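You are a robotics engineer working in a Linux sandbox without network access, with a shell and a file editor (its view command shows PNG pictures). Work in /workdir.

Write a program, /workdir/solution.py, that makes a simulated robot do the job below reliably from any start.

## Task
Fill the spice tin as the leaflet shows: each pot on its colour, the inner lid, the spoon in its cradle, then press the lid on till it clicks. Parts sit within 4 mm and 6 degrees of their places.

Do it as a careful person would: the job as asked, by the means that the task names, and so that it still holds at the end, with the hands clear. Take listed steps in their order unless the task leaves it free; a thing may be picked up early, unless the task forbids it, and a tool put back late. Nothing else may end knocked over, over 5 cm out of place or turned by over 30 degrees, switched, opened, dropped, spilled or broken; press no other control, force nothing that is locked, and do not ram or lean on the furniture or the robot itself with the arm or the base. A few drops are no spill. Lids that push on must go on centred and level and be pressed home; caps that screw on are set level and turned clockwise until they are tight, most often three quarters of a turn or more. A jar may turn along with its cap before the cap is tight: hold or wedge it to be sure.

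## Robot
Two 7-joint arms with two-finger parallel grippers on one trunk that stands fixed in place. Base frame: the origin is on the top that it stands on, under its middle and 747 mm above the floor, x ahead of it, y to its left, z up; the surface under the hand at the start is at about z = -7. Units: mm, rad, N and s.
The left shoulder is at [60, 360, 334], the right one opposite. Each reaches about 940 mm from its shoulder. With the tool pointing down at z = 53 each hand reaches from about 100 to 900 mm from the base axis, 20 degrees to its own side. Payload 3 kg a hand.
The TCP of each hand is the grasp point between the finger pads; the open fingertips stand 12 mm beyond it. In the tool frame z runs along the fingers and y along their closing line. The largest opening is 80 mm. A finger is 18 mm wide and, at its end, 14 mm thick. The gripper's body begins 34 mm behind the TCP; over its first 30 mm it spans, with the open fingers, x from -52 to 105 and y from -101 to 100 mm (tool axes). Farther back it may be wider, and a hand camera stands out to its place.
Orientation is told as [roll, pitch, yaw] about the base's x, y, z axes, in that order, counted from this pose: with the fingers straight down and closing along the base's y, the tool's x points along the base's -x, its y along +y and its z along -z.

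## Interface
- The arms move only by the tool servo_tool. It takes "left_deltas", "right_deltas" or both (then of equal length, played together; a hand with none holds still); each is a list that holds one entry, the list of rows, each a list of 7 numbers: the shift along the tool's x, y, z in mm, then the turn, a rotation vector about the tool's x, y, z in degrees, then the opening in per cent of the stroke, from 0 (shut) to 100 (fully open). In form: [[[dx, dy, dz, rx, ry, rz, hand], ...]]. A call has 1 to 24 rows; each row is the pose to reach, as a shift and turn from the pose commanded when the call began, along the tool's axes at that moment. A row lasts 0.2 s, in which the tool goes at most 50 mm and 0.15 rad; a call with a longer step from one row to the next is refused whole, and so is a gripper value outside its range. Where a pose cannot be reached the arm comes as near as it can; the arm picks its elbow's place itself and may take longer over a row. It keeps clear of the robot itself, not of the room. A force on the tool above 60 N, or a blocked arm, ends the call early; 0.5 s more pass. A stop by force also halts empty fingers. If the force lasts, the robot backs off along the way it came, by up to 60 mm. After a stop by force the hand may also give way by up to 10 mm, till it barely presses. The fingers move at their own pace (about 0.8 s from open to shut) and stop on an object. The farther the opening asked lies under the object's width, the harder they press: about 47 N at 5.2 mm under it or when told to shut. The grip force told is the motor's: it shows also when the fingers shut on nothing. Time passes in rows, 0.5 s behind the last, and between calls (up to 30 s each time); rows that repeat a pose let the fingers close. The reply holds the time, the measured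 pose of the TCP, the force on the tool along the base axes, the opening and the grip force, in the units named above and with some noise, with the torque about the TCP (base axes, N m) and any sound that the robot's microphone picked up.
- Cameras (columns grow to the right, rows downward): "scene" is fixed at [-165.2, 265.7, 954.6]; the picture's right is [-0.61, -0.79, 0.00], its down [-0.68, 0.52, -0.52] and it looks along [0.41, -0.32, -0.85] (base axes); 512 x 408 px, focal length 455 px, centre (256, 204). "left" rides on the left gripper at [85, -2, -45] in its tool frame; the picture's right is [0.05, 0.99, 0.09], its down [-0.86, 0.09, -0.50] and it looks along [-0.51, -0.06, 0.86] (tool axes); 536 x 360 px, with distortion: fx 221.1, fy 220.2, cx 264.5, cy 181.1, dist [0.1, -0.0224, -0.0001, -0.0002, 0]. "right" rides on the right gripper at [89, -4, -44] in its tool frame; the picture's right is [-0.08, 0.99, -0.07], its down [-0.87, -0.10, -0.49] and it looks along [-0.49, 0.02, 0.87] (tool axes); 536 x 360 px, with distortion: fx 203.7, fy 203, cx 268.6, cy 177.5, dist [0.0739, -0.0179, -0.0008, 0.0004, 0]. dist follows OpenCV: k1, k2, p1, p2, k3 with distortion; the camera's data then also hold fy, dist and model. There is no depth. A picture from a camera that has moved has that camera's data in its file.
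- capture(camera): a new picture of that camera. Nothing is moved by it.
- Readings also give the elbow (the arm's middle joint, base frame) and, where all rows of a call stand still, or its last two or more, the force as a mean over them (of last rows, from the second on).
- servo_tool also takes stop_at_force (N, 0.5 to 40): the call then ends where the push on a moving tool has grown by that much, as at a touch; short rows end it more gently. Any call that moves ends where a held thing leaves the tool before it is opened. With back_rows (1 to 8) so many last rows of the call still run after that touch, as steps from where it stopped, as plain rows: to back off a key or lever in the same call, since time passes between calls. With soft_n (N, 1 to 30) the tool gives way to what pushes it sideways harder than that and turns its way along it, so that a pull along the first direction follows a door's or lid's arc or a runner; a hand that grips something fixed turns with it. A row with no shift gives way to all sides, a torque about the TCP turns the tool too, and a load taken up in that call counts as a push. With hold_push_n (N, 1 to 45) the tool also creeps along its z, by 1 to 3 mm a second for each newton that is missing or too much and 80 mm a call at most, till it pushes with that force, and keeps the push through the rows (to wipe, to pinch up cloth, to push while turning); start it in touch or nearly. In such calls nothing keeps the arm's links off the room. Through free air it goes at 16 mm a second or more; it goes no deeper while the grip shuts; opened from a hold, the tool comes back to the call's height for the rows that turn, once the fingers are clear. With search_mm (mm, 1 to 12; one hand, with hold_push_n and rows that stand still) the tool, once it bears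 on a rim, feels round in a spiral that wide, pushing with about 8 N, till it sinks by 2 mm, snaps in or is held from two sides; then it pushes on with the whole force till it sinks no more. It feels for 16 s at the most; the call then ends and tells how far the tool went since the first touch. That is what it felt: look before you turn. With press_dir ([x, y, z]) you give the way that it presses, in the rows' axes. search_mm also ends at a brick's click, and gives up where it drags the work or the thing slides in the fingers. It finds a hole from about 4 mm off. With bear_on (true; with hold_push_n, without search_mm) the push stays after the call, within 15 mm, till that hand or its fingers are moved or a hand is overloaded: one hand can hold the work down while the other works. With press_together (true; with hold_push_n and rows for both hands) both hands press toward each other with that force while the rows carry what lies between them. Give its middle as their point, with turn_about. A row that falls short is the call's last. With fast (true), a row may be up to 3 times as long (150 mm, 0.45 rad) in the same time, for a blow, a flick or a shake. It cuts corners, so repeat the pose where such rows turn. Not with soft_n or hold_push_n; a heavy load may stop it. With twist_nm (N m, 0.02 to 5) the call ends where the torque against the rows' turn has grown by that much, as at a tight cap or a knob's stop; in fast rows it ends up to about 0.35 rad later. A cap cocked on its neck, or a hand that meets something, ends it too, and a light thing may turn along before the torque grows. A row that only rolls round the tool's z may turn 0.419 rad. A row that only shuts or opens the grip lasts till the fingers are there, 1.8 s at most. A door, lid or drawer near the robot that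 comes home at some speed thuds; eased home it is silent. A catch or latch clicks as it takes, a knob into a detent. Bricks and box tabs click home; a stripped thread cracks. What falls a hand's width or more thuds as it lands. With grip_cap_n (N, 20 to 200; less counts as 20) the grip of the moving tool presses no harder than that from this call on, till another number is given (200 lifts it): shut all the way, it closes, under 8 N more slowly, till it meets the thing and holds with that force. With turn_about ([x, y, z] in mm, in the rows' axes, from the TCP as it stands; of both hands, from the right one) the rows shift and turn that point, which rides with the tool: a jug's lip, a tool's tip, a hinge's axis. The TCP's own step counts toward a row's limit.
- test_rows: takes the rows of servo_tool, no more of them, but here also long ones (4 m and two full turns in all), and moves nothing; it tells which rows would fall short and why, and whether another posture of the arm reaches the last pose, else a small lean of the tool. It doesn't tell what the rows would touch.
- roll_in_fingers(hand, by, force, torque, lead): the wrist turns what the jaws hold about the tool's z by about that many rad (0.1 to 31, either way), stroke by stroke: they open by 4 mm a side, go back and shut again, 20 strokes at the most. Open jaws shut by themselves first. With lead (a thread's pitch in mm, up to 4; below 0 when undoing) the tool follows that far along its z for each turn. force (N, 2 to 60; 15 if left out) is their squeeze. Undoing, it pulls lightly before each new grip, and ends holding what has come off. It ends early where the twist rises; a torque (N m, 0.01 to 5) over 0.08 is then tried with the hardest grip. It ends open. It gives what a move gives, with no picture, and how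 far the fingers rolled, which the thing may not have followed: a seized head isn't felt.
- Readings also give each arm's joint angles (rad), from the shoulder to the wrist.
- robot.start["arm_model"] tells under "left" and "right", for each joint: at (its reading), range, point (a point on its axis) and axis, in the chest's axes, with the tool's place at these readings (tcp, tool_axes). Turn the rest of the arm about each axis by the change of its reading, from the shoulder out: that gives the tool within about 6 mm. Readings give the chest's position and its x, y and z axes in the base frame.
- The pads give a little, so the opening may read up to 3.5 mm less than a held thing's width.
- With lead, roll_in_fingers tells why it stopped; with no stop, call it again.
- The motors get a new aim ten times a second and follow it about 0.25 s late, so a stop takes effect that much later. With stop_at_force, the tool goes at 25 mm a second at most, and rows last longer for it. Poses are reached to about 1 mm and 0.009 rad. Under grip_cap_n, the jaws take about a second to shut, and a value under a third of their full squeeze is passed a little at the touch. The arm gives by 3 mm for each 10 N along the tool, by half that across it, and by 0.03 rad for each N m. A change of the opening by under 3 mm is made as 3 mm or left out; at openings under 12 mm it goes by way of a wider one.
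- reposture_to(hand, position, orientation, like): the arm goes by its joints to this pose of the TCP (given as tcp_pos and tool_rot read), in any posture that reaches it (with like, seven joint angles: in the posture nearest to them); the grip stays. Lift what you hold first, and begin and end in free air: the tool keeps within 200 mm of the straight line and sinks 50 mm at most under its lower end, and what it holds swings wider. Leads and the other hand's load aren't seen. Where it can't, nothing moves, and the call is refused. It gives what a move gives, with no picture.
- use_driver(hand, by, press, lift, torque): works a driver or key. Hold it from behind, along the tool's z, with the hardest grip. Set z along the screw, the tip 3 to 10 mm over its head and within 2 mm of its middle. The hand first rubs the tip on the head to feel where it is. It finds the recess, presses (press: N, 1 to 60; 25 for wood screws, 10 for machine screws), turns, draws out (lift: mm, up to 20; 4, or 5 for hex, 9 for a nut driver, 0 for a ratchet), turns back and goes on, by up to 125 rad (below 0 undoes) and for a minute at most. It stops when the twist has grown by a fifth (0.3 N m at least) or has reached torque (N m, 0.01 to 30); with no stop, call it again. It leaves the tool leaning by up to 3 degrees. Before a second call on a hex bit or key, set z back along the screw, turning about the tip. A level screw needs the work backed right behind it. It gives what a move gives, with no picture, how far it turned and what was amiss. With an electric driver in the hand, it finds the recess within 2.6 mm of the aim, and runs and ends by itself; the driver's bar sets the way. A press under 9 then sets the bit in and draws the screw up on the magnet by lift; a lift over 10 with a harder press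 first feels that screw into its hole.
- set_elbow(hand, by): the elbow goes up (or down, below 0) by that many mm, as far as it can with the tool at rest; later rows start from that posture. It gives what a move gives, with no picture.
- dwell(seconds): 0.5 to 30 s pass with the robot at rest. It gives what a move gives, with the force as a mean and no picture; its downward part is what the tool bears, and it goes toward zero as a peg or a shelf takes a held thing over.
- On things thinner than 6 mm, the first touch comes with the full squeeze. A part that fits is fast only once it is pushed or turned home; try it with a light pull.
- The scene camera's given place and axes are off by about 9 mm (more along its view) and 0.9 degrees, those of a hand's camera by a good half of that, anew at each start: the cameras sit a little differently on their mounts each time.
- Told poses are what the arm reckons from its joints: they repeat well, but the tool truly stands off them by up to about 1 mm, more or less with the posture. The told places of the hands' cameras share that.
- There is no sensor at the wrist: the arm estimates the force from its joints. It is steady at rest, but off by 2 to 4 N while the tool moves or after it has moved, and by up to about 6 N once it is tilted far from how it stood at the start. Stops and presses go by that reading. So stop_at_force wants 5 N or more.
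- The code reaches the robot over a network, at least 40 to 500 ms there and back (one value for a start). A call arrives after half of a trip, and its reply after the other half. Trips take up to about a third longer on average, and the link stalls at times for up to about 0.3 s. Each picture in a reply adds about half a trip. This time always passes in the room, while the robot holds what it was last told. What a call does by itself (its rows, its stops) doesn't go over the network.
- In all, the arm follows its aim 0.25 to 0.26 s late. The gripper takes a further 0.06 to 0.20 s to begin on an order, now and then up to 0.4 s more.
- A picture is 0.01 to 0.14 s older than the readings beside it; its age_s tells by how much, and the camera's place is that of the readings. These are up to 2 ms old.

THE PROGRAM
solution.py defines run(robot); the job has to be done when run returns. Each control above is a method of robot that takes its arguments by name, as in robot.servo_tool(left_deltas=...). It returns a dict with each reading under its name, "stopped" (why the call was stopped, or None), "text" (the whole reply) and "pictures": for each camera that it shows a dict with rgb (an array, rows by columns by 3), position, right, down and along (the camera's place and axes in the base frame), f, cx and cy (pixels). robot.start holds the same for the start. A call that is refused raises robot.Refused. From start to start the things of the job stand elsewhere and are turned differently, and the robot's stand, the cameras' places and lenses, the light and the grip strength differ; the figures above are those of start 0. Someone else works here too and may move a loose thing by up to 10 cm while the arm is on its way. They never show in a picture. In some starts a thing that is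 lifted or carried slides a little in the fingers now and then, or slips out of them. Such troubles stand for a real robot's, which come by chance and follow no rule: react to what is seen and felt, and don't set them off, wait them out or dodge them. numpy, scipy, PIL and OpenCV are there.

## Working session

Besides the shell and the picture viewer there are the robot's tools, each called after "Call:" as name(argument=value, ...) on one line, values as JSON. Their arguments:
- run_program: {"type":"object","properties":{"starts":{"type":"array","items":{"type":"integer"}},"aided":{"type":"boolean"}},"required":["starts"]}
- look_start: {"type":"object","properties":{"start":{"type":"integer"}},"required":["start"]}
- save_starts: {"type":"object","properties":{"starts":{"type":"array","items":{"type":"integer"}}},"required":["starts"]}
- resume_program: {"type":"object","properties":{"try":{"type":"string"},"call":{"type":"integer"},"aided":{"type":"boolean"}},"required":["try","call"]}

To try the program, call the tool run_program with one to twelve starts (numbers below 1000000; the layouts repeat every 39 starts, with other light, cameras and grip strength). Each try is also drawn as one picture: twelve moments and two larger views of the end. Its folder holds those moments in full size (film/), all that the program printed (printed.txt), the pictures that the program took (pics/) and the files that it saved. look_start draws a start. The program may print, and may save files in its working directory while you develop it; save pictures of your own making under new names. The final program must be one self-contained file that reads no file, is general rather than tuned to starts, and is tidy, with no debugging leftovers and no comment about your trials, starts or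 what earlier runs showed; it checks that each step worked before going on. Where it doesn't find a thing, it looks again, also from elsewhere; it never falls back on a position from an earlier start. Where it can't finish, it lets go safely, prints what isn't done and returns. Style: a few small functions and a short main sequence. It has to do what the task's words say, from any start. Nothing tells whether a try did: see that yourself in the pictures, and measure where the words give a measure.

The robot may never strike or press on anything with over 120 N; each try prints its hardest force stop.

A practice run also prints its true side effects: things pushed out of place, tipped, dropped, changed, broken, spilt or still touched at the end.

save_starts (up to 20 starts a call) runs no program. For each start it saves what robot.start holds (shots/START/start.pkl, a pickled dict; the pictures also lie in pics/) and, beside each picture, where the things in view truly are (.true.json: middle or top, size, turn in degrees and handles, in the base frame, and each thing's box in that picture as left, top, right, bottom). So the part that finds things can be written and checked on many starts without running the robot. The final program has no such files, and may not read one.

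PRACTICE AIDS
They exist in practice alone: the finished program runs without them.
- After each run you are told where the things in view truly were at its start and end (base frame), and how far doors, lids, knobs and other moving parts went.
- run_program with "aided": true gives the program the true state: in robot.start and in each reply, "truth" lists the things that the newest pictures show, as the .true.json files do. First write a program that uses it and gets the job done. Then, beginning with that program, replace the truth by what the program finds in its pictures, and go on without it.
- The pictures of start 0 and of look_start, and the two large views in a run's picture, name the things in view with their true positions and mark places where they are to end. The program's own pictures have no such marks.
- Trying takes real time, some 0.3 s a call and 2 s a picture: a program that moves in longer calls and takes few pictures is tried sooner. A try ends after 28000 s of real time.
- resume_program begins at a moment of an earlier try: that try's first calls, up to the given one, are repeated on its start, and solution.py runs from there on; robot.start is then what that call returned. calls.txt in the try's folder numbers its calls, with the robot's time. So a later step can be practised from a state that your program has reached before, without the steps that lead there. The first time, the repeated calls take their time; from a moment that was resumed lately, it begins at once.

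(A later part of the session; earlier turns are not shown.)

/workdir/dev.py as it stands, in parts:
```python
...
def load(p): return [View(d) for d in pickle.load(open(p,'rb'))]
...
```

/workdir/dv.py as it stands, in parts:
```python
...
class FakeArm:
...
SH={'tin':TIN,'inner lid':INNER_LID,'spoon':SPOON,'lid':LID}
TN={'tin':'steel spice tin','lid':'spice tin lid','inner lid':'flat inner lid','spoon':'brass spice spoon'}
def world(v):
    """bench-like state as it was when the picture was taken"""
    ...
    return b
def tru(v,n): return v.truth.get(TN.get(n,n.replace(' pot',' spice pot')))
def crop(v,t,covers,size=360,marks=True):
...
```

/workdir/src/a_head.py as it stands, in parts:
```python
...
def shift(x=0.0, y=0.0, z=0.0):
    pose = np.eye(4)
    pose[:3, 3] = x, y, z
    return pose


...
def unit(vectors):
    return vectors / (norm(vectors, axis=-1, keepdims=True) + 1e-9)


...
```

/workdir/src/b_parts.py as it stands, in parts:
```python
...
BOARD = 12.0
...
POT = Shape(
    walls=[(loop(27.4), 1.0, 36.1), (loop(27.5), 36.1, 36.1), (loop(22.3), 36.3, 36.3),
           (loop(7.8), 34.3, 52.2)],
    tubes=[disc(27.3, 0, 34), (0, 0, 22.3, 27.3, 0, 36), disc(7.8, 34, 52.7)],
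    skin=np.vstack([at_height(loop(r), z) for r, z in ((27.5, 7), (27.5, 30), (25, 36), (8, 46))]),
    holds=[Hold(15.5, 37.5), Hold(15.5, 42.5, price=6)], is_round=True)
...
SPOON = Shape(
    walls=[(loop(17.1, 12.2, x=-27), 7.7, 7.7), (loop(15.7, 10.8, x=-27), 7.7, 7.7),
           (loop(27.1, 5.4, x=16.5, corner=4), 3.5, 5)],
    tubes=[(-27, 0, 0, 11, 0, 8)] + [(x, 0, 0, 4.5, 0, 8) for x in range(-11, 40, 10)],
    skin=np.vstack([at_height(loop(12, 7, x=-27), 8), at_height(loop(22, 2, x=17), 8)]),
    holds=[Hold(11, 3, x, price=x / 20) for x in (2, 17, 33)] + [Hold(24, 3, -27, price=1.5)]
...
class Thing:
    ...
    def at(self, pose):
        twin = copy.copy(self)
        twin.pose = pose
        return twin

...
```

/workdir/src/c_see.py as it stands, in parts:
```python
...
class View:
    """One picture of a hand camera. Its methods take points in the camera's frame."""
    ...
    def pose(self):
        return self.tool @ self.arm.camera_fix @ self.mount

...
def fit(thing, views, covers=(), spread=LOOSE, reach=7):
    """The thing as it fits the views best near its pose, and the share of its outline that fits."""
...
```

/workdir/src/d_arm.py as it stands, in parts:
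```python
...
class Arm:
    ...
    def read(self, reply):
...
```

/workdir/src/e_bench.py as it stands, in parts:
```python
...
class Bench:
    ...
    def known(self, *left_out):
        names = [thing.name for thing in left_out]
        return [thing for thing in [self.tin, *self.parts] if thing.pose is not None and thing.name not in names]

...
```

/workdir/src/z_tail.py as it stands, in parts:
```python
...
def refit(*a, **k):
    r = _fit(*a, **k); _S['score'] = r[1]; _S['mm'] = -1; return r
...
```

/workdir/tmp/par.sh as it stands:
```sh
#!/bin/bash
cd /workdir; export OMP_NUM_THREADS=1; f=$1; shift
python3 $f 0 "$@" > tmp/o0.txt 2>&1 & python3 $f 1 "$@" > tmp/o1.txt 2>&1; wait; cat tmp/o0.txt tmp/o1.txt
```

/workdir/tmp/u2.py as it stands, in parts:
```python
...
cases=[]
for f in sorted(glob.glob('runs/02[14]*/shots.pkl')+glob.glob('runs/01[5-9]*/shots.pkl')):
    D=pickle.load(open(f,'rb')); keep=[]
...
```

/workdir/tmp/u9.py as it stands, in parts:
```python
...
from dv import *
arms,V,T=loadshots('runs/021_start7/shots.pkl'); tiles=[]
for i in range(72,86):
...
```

```bash
cd /workdir && grep -E "(track|SEEK|found).* (spoon|inner)|lower|seated|TROUBLE|w 1[01]\.[0-9] .*TOUCH" runs/027_start38/log.txt | awk '$1>400' | cut -c1-150
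```

```text
         found inner lid c[ 346.5 -322.9   14.4] yaw178.9 tilt0.0 ERR [-0.5 -0.9 -0.6] dyaw -0.1 ttilt 0
         found spoon c[ 196.8 -280.3   17.6] yaw85.5 tilt0.0 ERR [-1.2  0.7  0.6] dyaw 0.5 ttilt 0
 401.9   lower ok dz -0.9 (0.1s)
 405.3   track #68 ok sc0.77 mm0.09 inner lid c[300.5 -80.1  74.9] yaw-96.1 tilt0.4 ERR [-0.5  0.9 -1.1] dyaw -1.1 ttilt 0 (0.1s)
 405.3   seated? True [1.8 0.5] (0.0s)
 405.3   seated? True [1.7 0.6] (0.0s)
 405.3   seated? False [220.7 178.4] (0.0s)
 419.0   track #69 ok sc0.63 mm0.20 spoon c[ 198.2 -280.5   17.6] yaw83.4 tilt0.0 ERR [0.2 0.5 0.6] dyaw -1.6 ttilt 0 (0.1s)
 425.2   track #70 ok sc0.68 mm0.22 spoon c[ 197.4 -280.6   17.5] yaw84.7 tilt0.0 ERR [-0.6  0.4  0.5] dyaw -0.3 ttilt 0 (0.1s)
 439.1   track held #71 ok sc0.67 mm-1.00 spoon c[252.2 -72.1 141.4] yaw-96.3 tilt5.0 ERR [0.2 0.9 4.4] dyaw -0.3 ttilt 0 (0.1s)
 445.2      servo l [ 248.7 -112.2   93.3] rot [ -5.  10. -97.] F [ 0.8 -0.2  2.7] w 10.6 q [ 1.4  0.4 -0.2  2.2  0.1  0.7 -0.6] stopped in row 5 (lef
 445.2   lower ok dz 7.1 (0.1s)
 448.9   track #73 ok sc0.61 mm0.26 spoon c[252.6 -79.1  77.2] yaw-95.9 tilt0.0 ERR [-0.4 -0.1  0.2] dyaw 0.1 ttilt 0 (0.1s)
 448.9   seated? False [3.3 0.4] (0.0s)
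 463.9   SEEK #76 True spoon c[253.4 -79.1  78.9] yaw-95.1 tilt0.0 ERR [ 0.4 -0.1  1.9] dyaw 0.9 ttilt 0 (20.0s)
 463.9   seated? False [3.2 1. ] (0.0s)
 463.9   seated? False [3.2 1. ] (0.0s)
 489.0   track #77 ok sc0.51 mm0.16 spoon c[252.7 -78.6  78.8] yaw-95.7 tilt0.0 ERR [-0.3  0.4  1.8] dyaw 0.3 ttilt 0 (0.1s)
 492.9   track #78 ok sc0.57 mm0.17 spoon c[252.8 -78.8  78.7] yaw-96.1 tilt0.0 ERR [-0.2  0.2  1.7] dyaw -0.1 ttilt 0 (0.1s)
 500.6   track held #79 ok sc0.49 mm-1.00 spoon c[251.2 -75.6 139.3] yaw-93.8 tilt0.0 ERR [0.2 1.4 2.3] dyaw 0.2 ttilt 0 (0.1s)
 506.6      servo l [251.7 -81.7  95.5] rot [ -0.   0. -94.] F [-1.3 -0.3  1. ] w 10.6 q [ 1.1  0.3  0.1  2.5 -0.   0.4 -0.4] stopped in row 4 (left h
 506.6   lower JAM dz 7.4 (0.1s)
 508.0   track held #80 ok sc0.57 mm-1.00 spoon c[251.3 -77.5 139.5] yaw-93.3 tilt4.8 ERR [-0.7  1.5  2.5] dyaw -0.3 ttilt 0 (0.0s)
 512.6      servo l [251.2 -82.5  96.9] rot [  4.  -1. -92.] F [-2.4  0.6  2.9] w 10.6 q [ 1.1  0.2  0.   2.5 -0.2  0.4 -0.3] stopped in row 5 (left h
 512.6   lower JAM dz 8.9 (0.1s)
 514.0   track held #81 ok sc0.68 mm-1.00 spoon c[251.5 -81.3 136.9] yaw-92.6 tilt4.8 ERR [-0.5 -1.3 -0.1] dyaw -0.6 ttilt 4 (0.1s)
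 520.3      servo l [252.2 -79.9  95.2] rot [  0.   1. -92.] F [-0.1 -0.6  1.7] w 10.6 q [ 1.1  0.3  0.1  2.5 -0.1  0.4 -0.4] stopped in row 6 (left h
 520.3   lower ok dz 4.7 (0.1s)
 523.9   track #83 ok sc0.70 mm0.29 spoon c[252.6 -78.1  79.3] yaw-92.5 tilt12.5 ERR [ 0.6 -1.1  0.3] dyaw 0.5 ttilt 12 (0.1s)
 523.9   seated? False [ 2.4 12.5] (0.0s)
 533.5   SEEK #86 True spoon c[253.  -77.1  79.6] yaw-92.7 tilt0.0 ERR [ 1.  -0.1  0.6] dyaw 0.3 ttilt 12 (19.4s)
 533.5   seated? False [3.1 0.1] (0.0s)
 533.5   seated? False [3.1 0.1] (0.0s)
 556.7   track #87 ok sc0.51 mm0.28 spoon c[253.  -77.1  79.6] yaw-92.5 tilt0.0 ERR [ 1.  -0.1  0.6] dyaw 0.5 ttilt 12 (0.1s)
 560.5   track #88 ok sc0.67 mm0.27 spoon c[252.8 -78.4  79.1] yaw-92.5 tilt11.8 ERR [ 0.8 -1.4  0.1] dyaw 0.5 ttilt 12 (0.1s)
 565.2 TROUBLE the fingers missed the spoon
 578.2   SEEK #93 True spoon c[247.4 -77.6  77.1] yaw-98.8 tilt0.0 ERR [-0.6 -0.6  0.1] dyaw -1.8 ttilt 0 (9.6s)
 578.2   seated? False [4.2 5.5] (0.0s)
 598.9   track #94 ok sc0.68 mm0.09 spoon c[248.  -77.   77.1] yaw-97.5 tilt0.0 ERR [0.  0.  0.1] dyaw -0.5 ttilt 0 (0.1s)
 603.0   track #95 ok sc0.68 mm0.20 spoon c[248.1 -76.9  77. ] yaw-97.5 tilt0.0 ERR [0.1 0.1 0. ] dyaw -0.5 ttilt 0 (0.1s)
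 611.2   track held #96 ok sc0.54 mm-1.00 spoon c[252.  -81.3 138.9] yaw-92.6 tilt0.0 ERR [-0.  -3.3  1.9] dyaw 0.4 ttilt 0 (0.0s)
 617.6      servo r [250.3 -75.2  90.1] rot [-0. -0. 86.] F [-0.6  0.   0.1] w 10.6 q [ 1.  -0.   0.   2.9 -0.   0.2 -0.5] stopped in row 6 (right han
 617.6   lower ok dz 2.0 (0.1s)
 621.1   track #98 ok sc0.67 mm0.10 spoon c[250.2 -74.   77. ] yaw-94.5 tilt0.0 ERR [ 0.2 -0.  -0. ] dyaw -0.5 ttilt 0 (0.1s)
 621.1   seated? False [3.2 1. ] (0.0s)
 630.7   SEEK #101 True spoon c[250.2 -74.1  77.4] yaw-94.4 tilt0.0 ERR [ 0.2 -0.1  0.4] dyaw -0.4 ttilt 0 (3.4s)
 630.7   seated? True [2.4 0.1] (0.0s)
 642.8   track #104 ok sc0.72 mm0.22 inner lid c[299.4 -80.5  75.1] yaw-93.8 tilt0.0 ERR [ 0.4  0.5 -0.9] dyaw 0.2 ttilt 0 (0.2s)
 642.8   seated? True [1.4 0.1] (0.0s)
 642.8   seated? True [1.4 0.1] (0.0s)
 642.8   seated? True [1.4 0.1] (0.0s)
 642.8   track #104 ok sc0.67 mm0.04 spoon c[250.5 -74.5  77.2] yaw-94.1 tilt0.0 ERR [ 0.5 -0.5  0.2] dyaw -0.1 ttilt 0 (0.1s)
 642.8   seated? False [2.7 0.3] (0.0s)
 654.9   SEEK #108 True spoon c[251.  -74.6  78.1] yaw-93.1 tilt0.0 ERR [ 1.  -0.6  1.1] dyaw 0.9 ttilt 0 (3.5s)
 654.9   seated? False [3.5 0.2] (0.0s)
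 661.9   track #109 ok sc0.68 mm0.15 spoon c[250.5 -74.9  78.1] yaw-94.5 tilt0.0 ERR [ 0.5 -0.9  1.1] dyaw -0.5 ttilt 0 (0.1s)
 665.8   track #110 ok sc0.69 mm0.23 spoon c[250.4 -75.   78. ] yaw-94.5 tilt0.0 ERR [ 0.4 -1.   1. ] dyaw -0.5 ttilt 0 (0.1s)
 674.3   track held #111 ok sc0.54 mm-1.00 spoon c[251.4 -79.9 139.8] yaw-93.5 tilt0.0 ERR [ 0.4 -2.9  1.8] dyaw -0.5 ttilt 0 (0.0s)
 680.5      servo r [250.3 -75.5  90. ] rot [ 0.  0. 85.] F [-0.4 -0.7  0.4] w 10.6 q [ 1.2 -0.  -0.2  2.9  0.   0.2 -0.5] stopped in row 6 (right han
 680.5   lower ok dz 1.9 (0.1s)
 683.9   track #113 ok sc0.68 mm0.10 spoon c[250.4 -73.6  77. ] yaw-94.7 tilt0.0 ERR [ 0.4 -0.6 -0. ] dyaw -0.7 ttilt 0 (0.1s)
 683.9   seated? False [3.3 0.4] (0.0s)
 698.9   SEEK #116 True spoon c[250.5 -74.3  78.3] yaw-94.3 tilt0.0 ERR [ 0.5 -1.3  1.3] dyaw -0.3 ttilt 0 (3.9s)
 698.9   seated? False [3.1 0.3] (0.0s)
 698.9   seated? False [3.1 0.3] (0.0s)
 707.9   track #117 ok sc0.66 mm0.11 spoon c[250.3 -74.7  78.3] yaw-94.8 tilt0.0 ERR [ 0.3 -1.7  1.3] dyaw -0.8 ttilt 0 (0.1s)
 711.7   track #118 ok sc0.68 mm0.20 spoon c[250.5 -74.7  78.2] yaw-94.7 tilt0.0 ERR [ 0.5 -1.7  1.2] dyaw -0.7 ttilt 0 (0.1s)
 720.6   track held #119 ok sc0.59 mm-1.00 spoon c[251.6 -79.  139.2] yaw-93.9 tilt0.9 ERR [ 0.6 -3.   2.2] dyaw 0.1 ttilt 0 (0.0s)
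 726.7      servo r [250.3 -76.9  90.4] rot [-1. -0. 86.] F [-0.8  0.3 -1.5] w 10.6 q [ 1.  -0.   0.   2.9 -0.   0.2 -0.5] stopped in row 5 (right han
 726.7   lower ok dz 2.6 (0.1s)
 730.2   track #121 ok sc0.64 mm0.09 spoon c[249.9 -73.2  77.1] yaw-94.9 tilt0.0 ERR [-0.1 -0.2  0.1] dyaw -0.9 ttilt 0 (0.1s)
 730.2   seated? False [3.7 0.7] (0.0s)
 739.8   SEEK #124 True spoon c[250.3 -74.6  78.2] yaw-94.5 tilt0.0 ERR [ 0.3 -1.6  1.2] dyaw -0.5 ttilt 0 (3.9s)
 739.8   seated? True [1.6 0.7] (0.0s)
 739.8   seated? False [483.2   0. ] (0.0s)
 777.2   lower ok dz -0.0 (0.1s)
 792.8   seated? True [1.5 0. ] (0.0s)
 792.8   seated? True [1.5 0. ] (0.0s)
 803.7   seated? True [1.3 0. ] (0.0s)
 803.7   seated? True [1.3 0. ] (0.0s)
 803.7   seated? True [1.3 0. ] (0.0s)
```

```bash
cd /workdir && cat > tmp/h1.py <<'E'
import sys; sys.path.insert(0,'/workdir')
from dv import *
cases=[]
for r in sorted(glob.glob('runs/02[147]_*')+glob.glob('runs/01[5-9]*')):
    if not os.path.exists(r+'/shots.pkl'): continue
    D=pickle.load(open(r+'/shots.pkl','rb')); prev=None
    for m in re.finditer(r'track held #(\d+) \w+ sc\S+ mm\S+ ([a-z ]+) c\[',open(r+'/log.txt').read()):
        i,n=int(m[1]),m[2]; d=D[i]; tn=TN.get(n,n.replace(' pot',' spice pot'))
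        t=[t for t in d['truth'] or [] if t['name']==tn]; t0=[t for t in D[i-1]['truth'] or [] if t['name']==tn]
        first=prev!=(i-1,n); prev=(i,n)
        if t and t0 and first: cases.append(dict(d,idx=i,run=r[5:],held=n,before={k:v for k,v in D[i-1].items() if k!='rgb'}))
pickle.dump(cases,open('tmp/held.pkl','wb')); print(len(cases))
for kind in ('pot','spoon','inner lid','lid'):
    E=[]
    for d in cases:
        n=d['held']
        if not (n==kind or kind=='pot' and 'pot' in n): continue
        th=Thing(n,SH.get(n,POT),d['scale'],d['things'][n]); t=[t for t in d['truth'] if t['name']==TN.get(n,n.replace(' pot',' spice pot'))][0]
        y=unit(d['tool'][:3,1]*(1,1,0)); ax=np.array([np.cross(y,(0,0,1)),y,(0,0,1)])
        e=ax@(t['centre']-th.middle); E.append([*e,t['tilt']])
        if kind=='spoon' or norm(e)>3 or t['tilt']>3: print('  ',d['run'],d['idx'],n,e,t['tilt'],'lean %.0f'%np.degrees(np.arcsin(d['tool'][2,0])))
    E=np.array(E); print(kind,len(E),'mean',E.mean(0),'sd',E.std(0))
E
python3 tmp/h1.py
```

```text
351
   015_start27 49 blue pot [ 0.17 -1.86 -2.46] 0 lean 10
   019_start11 26 purple pot [ 0.53 -0.44 -0.15] 37 lean 38
   019_start11 99 yellow pot [  7.63   0.07 -12.91] 141 lean 53
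   019_start31 25 purple pot [0.92 0.13 0.18] 37 lean -23
   021_start15 27 yellow pot [-0.19  0.26 -5.97] 0 lean 10
   021_start15 49 blue pot [-0.17  0.25 -4.16] 0 lean 20
   021_start27 34 yellow pot [-0.72  0.8  -7.46] 0 lean 10
   021_start29 33 yellow pot [-1.02 -0.98 -3.33] 1 lean -0
   021_start34 39 orange pot [ 1.17 -0.1  -3.34] 0 lean 10
   021_start34 49 blue pot [-0.81 -0.24 -4.33] 2 lean 20
   024_start24 22 red pot [ 0.11  0.05 -6.22] 0 lean 10
   024_start26 36 yellow pot [ 0.    0.04 -5.37] 0 lean -0
   024_start28 56 black pot [-1.85  0.55  0.72] 37 lean 53
   024_start36 45 blue pot [-0.74 -0.38 -4.85] 0 lean -0
   027_start32 50 blue pot [  0.24   0.3  -10.43] 1 lean 10
pot 243 mean [ 0.   -0.09 -0.2   1.32] sd [0.84 0.49 1.6  9.86]
   015_start27 76 spoon [ 0.94 -0.49 -0.05] 0 lean -10
   015_start35 64 spoon [ 0.04  0.43 -0.75] 3 lean 0
   015_start35 69 spoon [-0.99 -0.98  1.79] 1 lean 30
   015_start35 92 spoon [-0.05  0.45  0.84] 2 lean 45
   021_start15 71 spoon [1.63 0.12 5.23] 2 lean 45
   021_start17 66 spoon [-0.86 -0.24 -0.24] 0 lean 10
   021_start29 70 spoon [ 0.43  0.26 -1.6 ] 0 lean 20
   021_start3 66 spoon [-0.97  0.09  1.19] 0 lean -10
   021_start34 72 spoon [ 0.51 -0.49  0.87] 1 lean 38
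   021_start34 91 spoon [ 0.67 -0.71 -2.47] 0 lean -0
   021_start35 82 spoon [-3.32 -0.73 -0.04] 0 lean 20
   021_start35 87 spoon [ 1.53 -0.15 -1.26] 1 lean 45
   021_start4 89 spoon [-2.52 -0.16  5.02] 4 lean 10
   021_start4 94 spoon [-0.71 -0.22 -0.58] 1 lean -0
   021_start7 68 spoon [-3.21 -0.5   4.57] 1 lean 20
   021_start7 73 spoon [-0.67 -0.25  2.46] 1 lean 10
   021_start7 84 spoon [-0.55 -0.82 -2.15] 8 lean -0
   024_start23 73 spoon [ 0.02  0.46 -0.1 ] 0 lean 38
   024_start24 69 spoon [ 0.15 -0.27 -0.55] 0 lean 38
   024_start26 76 spoon [-2.27 -0.49  2.95] 3 lean -0
   024_start28 78 spoon [ 0.21 -0.08 -1.46] 0 lean -0
   024_start29 79 spoon [ 0.62 -0.1  -2.  ] 6 lean 20
   024_start31 73 spoon [-0.14  0.45  0.13] 4 lean 38
   024_start34 61 spoon [-0.74  0.1   1.02] 0 lean 38
   024_start36 64 spoon [ 0.23  0.27 -1.5 ] 2 lean 10
   024_start38 70 spoon [-0.3  -0.   -0.71] 0 lean 20
   027_start1 71 spoon [ 0.1  -0.52  0.56] 0 lean 45
   027_start14 98 spoon [-0.71 -0.02 -1.5 ] 0 lean 10
   027_start16 63 spoon [-0.12  1.6   0.92] 0 lean 10
   027_start21 71 spoon [-2.74 -0.03  0.03] 2 lean 45
   027_start21 76 spoon [-3.39 -0.07  2.78] 3 lean 10
   027_start22 64 spoon [-0.25  0.37 -0.05] 1 lean 10
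   027_start27 61 spoon [-1.09  0.77  0.14] 4 lean 32
   027_start27 66 spoon [ 0.62 -0.18 -1.17] 3 lean 38
   027_start32 77 spoon [-1.17 -0.54  1.31] 0 lean 32
   027_start32 82 spoon [-1.09  0.07 -2.35] 0 lean -0
   027_start35 73 spoon [ 2.29  1.09 -0.54] 0 lean 20
   027_start35 78 spoon [-3.11  1.11 -0.21] 1 lean 57
   027_start36 71 spoon [ 0.17  0.01 -1.53] 1 lean 10
   027_start38 71 spoon [-1.12  0.28 -1.5 ] 0 lean 10
   027_start38 79 spoon [-0.32 -0.75 -2.42] 0 lean -0
   027_start38 96 spoon [-0.8  -0.04 -2.04] 0 lean -0
   027_start38 111 spoon [-0.15  0.3  -1.92] 0 lean 0
   027_start38 119 spoon [ 1.08 -0.01 -2.02] 0 lean 0
spoon 44 mean [-0.5  -0.01 -0.02  1.25] sd [1.31 0.52 1.92 1.79]
   027_start32 65 inner lid [-1.37  0.2  -5.4 ] 6 lean -0
inner lid 30 mean [-0.85 -0.12 -0.28  0.93] sd [0.72 0.41 1.46 1.46]
   027_start14 107 lid [-1.48 -0.2   2.63] 0 lean 20
lid 34 mean [-0.71 -0.26  1.1   0.38] sd [0.76 0.43 0.68 0.49]
```

```bash
cd /workdir && cat > tmp/h2.py <<'E'
import sys; sys.path.insert(0,'/workdir')
from dv import *
V=[]
for k,d in enumerate(pickle.load(open('tmp/held.pkl','rb'))):
    d['rgb']=cv2.imdecode(d['rgb'],1); a=FakeArm(d['side']); a.camera_fix=d['fix']; a.white=d['white']; a.pose=d['tool']; a.opening=d['opening']
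    v=View(a,d); v.d=d; v.truth={t['name']:t for t in d['truth']}
    b=world(v); p=b.T[d['held']]; t=tru(v,d['held'])
    if t['tilt']<20 and (p.shape is not POT or k%3==0 or norm(t['centre']-p.middle)>2.2): V.append(v)
def combo(*specs):
    def f(p,v,cov):
        r=[fit(p,[v],cov,sp,re_) for sp,re_,bo in specs]; return r[np.argmax([x[1]+s[2] for x,s in zip(r,specs)])]
    return f
def H(h,z=4,r=0,y=.02): return (h,h,z,r,r,y)
variants=eval(sys.argv[2])
for k,(name,fn) in enumerate(variants.items()):
    if k%2!=int(sys.argv[1]): continue
    E={}
    for v in V:
        b=world(v); p=b.T[v.d['held']]; t=tru(v,p.name); r,s=fn(p,v,b.known(p)); e=r.middle-t['centre']
        E.setdefault(p.name[-5:] if p.shape is not POT else 'pot',[]).append([norm(e[:2]),abs(e[2]),s,abs(np.degrees(np.arccos(min(1,r.pose[2,2])))-t['tilt'])])
    print(name)
    for n,e in E.items():
        e=np.array(e); print('   %-6s n%d xy mean %.2f top %s | z mean %.2f top %s | sc %.2f low %s | tilt err %.1f max %.1f'%(n,len(e),e[:,0].mean(),np.sort(e[:,0])[-4:].round(1),e[:,1].mean(),np.sort(e[:,1])[-3:].round(1),e[:,2].mean(),np.sort(e[:,2])[:3],e[:,3].mean(),e[:,3].max()))
E
time tmp/par.sh tmp/h2.py "{'now':lambda p,v,c:refit(p,[v],c),'h.3':combo((H(.3),3,.03),(H(.3),9,0)),'h.15':combo((H(.15),3,.03),(H(.15),9,0)),'h.08':combo((H(.08),3,.03),(H(.08),9,0)),'refit h.15':lambda p,v,c:refit(p,[v],c,H(.15,4,.03)),'h.15r':combo((H(.15,4,.01),3,.03),(H(.15,4,.01),9,0)),'h.15+':combo((H(.15),4,.07),(H(.3,5,.05),3,.03),(H(.3,5,.05),9,0)),'h.4':combo((H(.5,4,.01),3,.03),(H(.5,4,.01),9,0))}"
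```

```text
now
   pot    n87 xy mean 0.74 top [1.5 1.5 1.6 1.6] | z mean 0.52 top [1.8 2.2 4.2] | sc 0.71 low [0.55 0.58 0.59] | tilt err 0.5 max 2.3
   r lid  n30 xy mean 0.84 top [1.1 1.2 1.3 2.3] | z mean 0.43 top [1.  1.  1.5] | sc 0.74 low [0.54 0.66 0.66] | tilt err 0.2 max 1.0
   spoon  n44 xy mean 1.39 top [3.4 3.5 4.2 6. ] | z mean 1.58 top [5.2 5.2 5.2] | sc 0.60 low [0.25 0.42 0.42] | tilt err 1.3 max 6.2
   lid    n34 xy mean 1.14 top [1.9 2.4 2.5 3.1] | z mean 0.79 top [1.5 1.6 2. ] | sc 0.72 low [0.44 0.53 0.54] | tilt err 0.4 max 1.3
h.15
   pot    n87 xy mean 0.74 top [1.6 1.6 1.6 1.6] | z mean 0.51 top [1.3 1.4 2. ] | sc 0.67 low [0.48 0.49 0.5 ] | tilt err 0.3 max 1.6
   r lid  n30 xy mean 0.96 top [1.5 1.5 1.5 1.7] | z mean 0.80 top [2.1 2.4 5.8] | sc 0.59 low [0.25 0.26 0.28] | tilt err 1.0 max 5.8
   spoon  n44 xy mean 1.16 top [3.2 3.3 3.4 3.4] | z mean 1.47 top [4.7 5.3 7.1] | sc 0.53 low [0.14 0.36 0.37] | tilt err 1.2 max 7.8
   lid    n34 xy mean 0.99 top [1.7 1.8 1.9 2.1] | z mean 0.83 top [1.5 1.6 2. ] | sc 0.62 low [0.31 0.34 0.39] | tilt err 0.4 max 0.9
refit h.15
   pot    n87 xy mean 0.76 top [1.6 1.6 1.7 1.8] | z mean 0.50 top [1.3 1.4 2. ] | sc 0.69 low [0.48 0.51 0.55] | tilt err 0.5 max 2.2
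   r lid  n30 xy mean 0.91 top [1.5 1.6 1.7 1.8] | z mean 0.40 top [0.9 1.  1.2] | sc 0.71 low [0.53 0.54 0.55] | tilt err 0.2 max 1.0
   spoon  n44 xy mean 1.15 top [3.2 3.3 3.4 3.4] | z mean 1.19 top [2.7 5.2 8. ] | sc 0.55 low [0.25 0.35 0.38] | tilt err 1.2 max 6.0
   lid    n34 xy mean 0.94 top [1.7 1.8 1.9 2.4] | z mean 0.92 top [1.8 1.9 2.1] | sc 0.67 low [0.42 0.45 0.47] | tilt err 0.4 max 1.4
h.15+
   pot    n87 xy mean 0.74 top [1.6 1.6 1.6 1.6] | z mean 0.48 top [1.3 1.4 1.4] | sc 0.70 low [0.5  0.55 0.56] | tilt err 0.7 max 2.2
   r lid  n30 xy mean 0.82 top [1.2 1.3 1.4 1.5] | z mean 0.40 top [0.9 1.  1.2] | sc 0.74 low [0.51 0.61 0.69] | tilt err 0.3 max 0.7
   spoon  n44 xy mean 1.14 top [3.1 3.2 3.2 3.4] | z mean 1.58 top [4.4 4.8 9.3] | sc 0.57 low [0.27 0.41 0.44] | tilt err 1.5 max 6.0
   lid    n34 xy mean 1.03 top [1.8 1.8 1.9 2.5] | z mean 0.80 top [1.5 1.8 2. ] | sc 0.71 low [0.43 0.53 0.54] | tilt err 0.5 max 1.3
h.3
   pot    n87 xy mean 0.72 top [1.4 1.5 1.6 1.6] | z mean 0.47 top [1.3 1.3 1.3] | sc 0.68 low [0.48 0.55 0.55] | tilt err 0.3 max 1.6
   r lid  n30 xy mean 0.88 top [1.3 1.4 1.4 1.5] | z mean 0.79 top [2.7 2.9 5.7] | sc 0.62 low [0.18 0.24 0.34] | tilt err 1.0 max 5.8
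   spoon  n44 xy mean 1.11 top [3.1 3.2 3.2 3.4] | z mean 1.36 top [4.8 6.8 8. ] | sc 0.56 low [0.13 0.38 0.4 ] | tilt err 1.2 max 7.8
   lid    n34 xy mean 1.02 top [1.8 1.8 2.1 2.2] | z mean 0.77 top [1.5 1.5 2. ] | sc 0.68 low [0.39 0.46 0.49] | tilt err 0.4 max 0.9
h.08
   pot    n87 xy mean 0.76 top [1.6 1.7 1.7 1.7] | z mean 0.55 top [1.5 1.6 2.1] | sc 0.64 low [0.26 0.45 0.46] | tilt err 0.3 max 1.6
   r lid  n30 xy mean 1.03 top [1.6 1.7 1.7 1.9] | z mean 0.81 top [1.7 1.8 5.8] | sc 0.55 low [0.25 0.25 0.28] | tilt err 1.0 max 5.8
   spoon  n44 xy mean 1.17 top [3.2 3.3 3.4 3.4] | z mean 1.49 top [4.8 5.2 7.7] | sc 0.52 low [0.13 0.32 0.35] | tilt err 1.2 max 7.8
   lid    n34 xy mean 0.97 top [1.8 1.8 2.  2.4] | z mean 0.89 top [1.4 1.7 2.1] | sc 0.56 low [0.29 0.31 0.32] | tilt err 0.4 max 0.9
h.15r
   pot    n87 xy mean 0.75 top [1.6 1.6 1.6 1.7] | z mean 0.50 top [1.4 1.4 2. ] | sc 0.69 low [0.5  0.52 0.57] | tilt err 0.6 max 1.7
   r lid  n30 xy mean 0.90 top [1.4 1.5 1.8 1.8] | z mean 0.39 top [0.9 1.  1. ] | sc 0.72 low [0.54 0.58 0.59] | tilt err 0.4 max 0.9
   spoon  n44 xy mean 1.16 top [3.2 3.3 3.4 3.4] | z mean 1.39 top [4.7 5.1 7.3] | sc 0.55 low [0.15 0.37 0.39] | tilt err 1.2 max 7.4
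   lid    n34 xy mean 0.95 top [1.7 1.9 2.  2.3] | z mean 0.87 top [1.5 1.7 2. ] | sc 0.68 low [0.42 0.49 0.49] | tilt err 0.4 max 1.3
h.4
   pot    n87 xy mean 0.72 top [1.5 1.6 1.6 1.7] | z mean 0.44 top [1.  1.2 2.1] | sc 0.70 low [0.53 0.57 0.57] | tilt err 0.6 max 1.7
   r lid  n30 xy mean 0.79 top [1.1 1.2 1.7 1.8] | z mean 0.42 top [0.9 1.  1.2] | sc 0.75 low [0.55 0.63 0.66] | tilt err 0.3 max 0.7
   spoon  n44 xy mean 1.04 top [2.7 2.8 2.9 2.9] | z mean 1.42 top [4.9 4.9 5.6] | sc 0.56 low [0.18 0.41 0.42] | tilt err 1.2 max 7.4
   lid    n34 xy mean 1.12 top [1.9 2.  2.2 2.5] | z mean 0.75 top [1.5 1.6 2. ] | sc 0.72 low [0.44 0.57 0.58] | tilt err 0.4 max 0.9
real	0m48.040s
user	1m22.772s
sys	0m2.981s
```

```bash
cd /workdir && cat > tmp/h3.py <<'E'
import sys; sys.path.insert(0,'/workdir')
from dv import *
H=pickle.load(open('tmp/held.pkl','rb')); out=[]; cur=None
for k,h in enumerate(H):
    if h['run']!=cur: cur=h['run']; D=pickle.load(open(f'runs/{cur}/shots.pkl','rb'))
    n=h['held']; i=h['idx']; tn=TN.get(n,n.replace(' pot',' spice pot'))
    ts=[[t for t in D[j]['truth'] or [] if t['name']==tn] for j in (i-2,i-1)]
    if not all(ts) or D[i-1]['opening']<20 or norm(D[i-1]['tool'][:3,3]-ts[1][0]['centre'])>90: continue
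    if 'pot' in n and ts[1][0]['tilt']<3 and k%6: continue
    out.append((n,cur,i,D[i-2],D[i-1]))
pickle.dump(out,open('tmp/pre.pkl','wb')); print(len(out))
E
python3 tmp/h3.py; cat > tmp/h4.py <<'E'
import sys; sys.path.insert(0,'/workdir')
from dv import *
C=[]
for n,run,i,*ds in pickle.load(open('tmp/pre.pkl','rb')):
    vs=[]
    for d in ds:
        d['rgb']=cv2.imdecode(d['rgb'],1); a=FakeArm(d['side']); a.camera_fix=d['fix']; a.white=d['white']; a.pose=d['tool']; a.opening=d['opening']
        v=View(a,d); v.d=d; v.truth={t['name']:t for t in d['truth']}; vs.append(v)
    C.append((n,run,i,vs))
def snap(b,p):
    if p.pose[2,2]<0.9995: return p
    L=b.layout[2,3]+np.array([-BOARD,0,p.seat[2,3]*p.scale]+[7*p.scale]*(p.shape is SPOON))-p.pose[2,3]; d=min(L,key=abs)
    return p.at(shift(z=d*(abs(d)<3.5))@p.pose)
for k,(sn,sz) in enumerate(eval(sys.argv[2])):
    if k%2!=int(sys.argv[1]): continue
    E={}
    for n,run,i,(v0,v1) in C:
        b=world(v0); p=b.T[n]; t=tru(v1,n); cov=b.known(p); sp=(5,5,sz,.1,.1,.1)
        if sn: p=snap(b,p)
        p,s=refit(p,[v0],cov,sp); r,s=refit(p,[v1,v0],cov,sp); e=r.middle-t['centre']
        E.setdefault((p.name[-5:] if p.shape is not POT else 'pot')+'T'*(t['tilt']>2),[]).append([norm(e[:2]),abs(e[2]),s,abs(np.degrees(np.arccos(min(1,r.pose[2,2])))-t['tilt']),e[2]])
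    print(sn,sz)
    for n,e in sorted(E.items()):
        e=np.array(e); print('   %-6s n%d xy mean %.2f top %s | z bias %.1f mean %.2f top %s | sc %.2f low %s | tilt err %.1f max %.1f'%(n,len(e),e[:,0].mean(),np.sort(e[:,0])[-4:].round(1),e[:,4].mean(),e[:,1].mean(),np.sort(e[:,1])[-3:].round(1),e[:,2].mean(),np.sort(e[:,2])[:3],e[:,3].mean(),e[:,3].max()))
E
time tmp/par.sh tmp/h4.py "[(0,5),(1,5),(1,.6),(1,.3)]"
```

```text
165
0 5
   lid    n19 xy mean 0.84 top [1.2 1.3 1.4 1.7] | z bias -1.0 mean 1.01 top [1.6 1.7 1.8] | sc 0.73 low [0.58 0.63 0.66] | tilt err 0.0 max 0.7
   lidT   n15 xy mean 1.17 top [1.6 1.9 2.  2. ] | z bias -1.2 mean 1.18 top [1.4 1.4 1.7] | sc 0.72 low [0.52 0.64 0.68] | tilt err 0.4 max 0.9
   pot    n38 xy mean 0.76 top [1.2 1.4 1.4 1.5] | z bias -0.1 mean 0.47 top [1.2 1.3 1.3] | sc 0.78 low [0.69 0.7  0.72] | tilt err 0.0 max 0.0
   potT   n19 xy mean 1.39 top [ 0.9  1.   1.5 15.6] | z bias -0.2 mean 0.49 top [1.  1.4 1.6] | sc 0.77 low [0.61 0.63 0.65] | tilt err 0.5 max 1.8
   r lid  n30 xy mean 0.93 top [1.7 1.8 2.  2. ] | z bias -0.3 mean 0.38 top [1. 1. 1.] | sc 0.74 low [0.62 0.67 0.67] | tilt err 0.0 max 0.4
   spoon  n43 xy mean 1.08 top [2.1 2.1 2.1 3. ] | z bias -0.5 mean 1.17 top [3.1 4.3 5.1] | sc 0.62 low [0.45 0.5  0.51] | tilt err 0.3 max 3.9
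   spoonT n1 xy mean 1.31 top [1.3] | z bias 1.4 mean 1.44 top [1.4] | sc 0.56 low [0.56] | tilt err 13.0 max 13.0
1 0.6
   lid    n19 xy mean 0.84 top [1.2 1.3 1.4 1.6] | z bias -1.0 mean 1.00 top [1.6 1.7 1.7] | sc 0.73 low [0.58 0.62 0.66] | tilt err 0.0 max 0.7
   lidT   n15 xy mean 1.16 top [1.6 1.9 2.  2. ] | z bias -1.2 mean 1.20 top [1.4 1.4 1.8] | sc 0.72 low [0.51 0.63 0.67] | tilt err 0.4 max 0.9
   pot    n38 xy mean 0.73 top [1.2 1.4 1.4 1.5] | z bias -0.2 mean 0.43 top [1.1 1.2 1.3] | sc 0.78 low [0.69 0.7  0.71] | tilt err 0.0 max 0.0
   potT   n19 xy mean 1.23 top [ 0.8  1.   1.5 13.2] | z bias -0.3 mean 0.53 top [1.3 1.4 1.6] | sc 0.77 low [0.56 0.61 0.63] | tilt err 0.4 max 1.3
   r lid  n30 xy mean 0.92 top [1.6 1.6 2.  2. ] | z bias -0.3 mean 0.36 top [0.9 0.9 1.1] | sc 0.75 low [0.63 0.67 0.67] | tilt err 0.0 max 0.5
   spoon  n43 xy mean 1.02 top [2.1 2.1 3.4 3.7] | z bias -0.5 mean 0.83 top [4.9 5.1 5.5] | sc 0.61 low [0.4  0.45 0.5 ] | tilt err 0.1 max 3.5
   spoonT n1 xy mean 1.31 top [1.3] | z bias 1.4 mean 1.44 top [1.4] | sc 0.56 low [0.56] | tilt err 13.0 max 13.0
1 5
   lid    n19 xy mean 0.84 top [1.2 1.3 1.4 1.6] | z bias -1.0 mean 1.01 top [1.7 1.7 1.8] | sc 0.73 low [0.58 0.62 0.66] | tilt err 0.0 max 0.7
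   lidT   n15 xy mean 1.17 top [1.6 1.9 2.  2. ] | z bias -1.2 mean 1.18 top [1.4 1.4 1.7] | sc 0.72 low [0.52 0.64 0.68] | tilt err 0.4 max 0.9
   pot    n38 xy mean 0.73 top [1.2 1.4 1.4 1.5] | z bias -0.2 mean 0.43 top [1.1 1.2 1.3] | sc 0.78 low [0.69 0.7  0.71] | tilt err 0.0 max 0.0
   potT   n19 xy mean 1.39 top [ 0.9  1.   1.5 15.6] | z bias -0.2 mean 0.49 top [1.  1.4 1.6] | sc 0.77 low [0.61 0.63 0.65] | tilt err 0.5 max 1.8
   r lid  n30 xy mean 0.93 top [1.7 1.8 2.  2. ] | z bias -0.3 mean 0.38 top [0.9 0.9 1.1] | sc 0.75 low [0.63 0.67 0.67] | tilt err 0.0 max 0.4
   spoon  n43 xy mean 1.01 top [2.  2.1 2.1 3. ] | z bias -0.4 mean 0.81 top [3.1 4.3 5.1] | sc 0.61 low [0.45 0.5  0.5 ] | tilt err 0.2 max 3.6
   spoonT n1 xy mean 1.31 top [1.3] | z bias 1.4 mean 1.44 top [1.4] | sc 0.56 low [0.56] | tilt err 13.0 max 13.0
1 0.3
   lid    n19 xy mean 0.83 top [1.2 1.4 1.4 1.5] | z bias -1.0 mean 0.99 top [1.6 1.6 1.6] | sc 0.73 low [0.58 0.64 0.66] | tilt err 0.0 max 0.7
   lidT   n15 xy mean 1.11 top [1.7 1.9 2.  2. ] | z bias -1.3 mean 1.31 top [1.5 1.8 1.9] | sc 0.73 low [0.64 0.67 0.67] | tilt err 0.4 max 1.0
   pot    n38 xy mean 0.73 top [1.2 1.4 1.4 1.5] | z bias -0.2 mean 0.43 top [1.1 1.2 1.3] | sc 0.78 low [0.69 0.7  0.71] | tilt err 0.0 max 0.0
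   potT   n19 xy mean 1.25 top [ 0.8  1.   1.5 13.2] | z bias -0.3 mean 0.57 top [0.9 1.6 1.8] | sc 0.77 low [0.56 0.59 0.63] | tilt err 0.5 max 1.9
   r lid  n30 xy mean 0.91 top [1.5 1.6 2.  2. ] | z bias -0.3 mean 0.37 top [0.9 0.9 1.1] | sc 0.75 low [0.63 0.67 0.67] | tilt err 0.0 max 0.4
   spoon  n43 xy mean 1.02 top [2.1 2.1 3.4 3.7] | z bias -0.5 mean 0.83 top [4.9 5.1 5.5] | sc 0.61 low [0.4  0.45 0.5 ] | tilt err 0.1 max 3.5
   spoonT n1 xy mean 1.31 top [1.3] | z bias 1.4 mean 1.44 top [1.4] | sc 0.56 low [0.56] | tilt err 13.0 max 13.0
real	0m56.749s
user	1m49.011s
sys	0m2.631s
```

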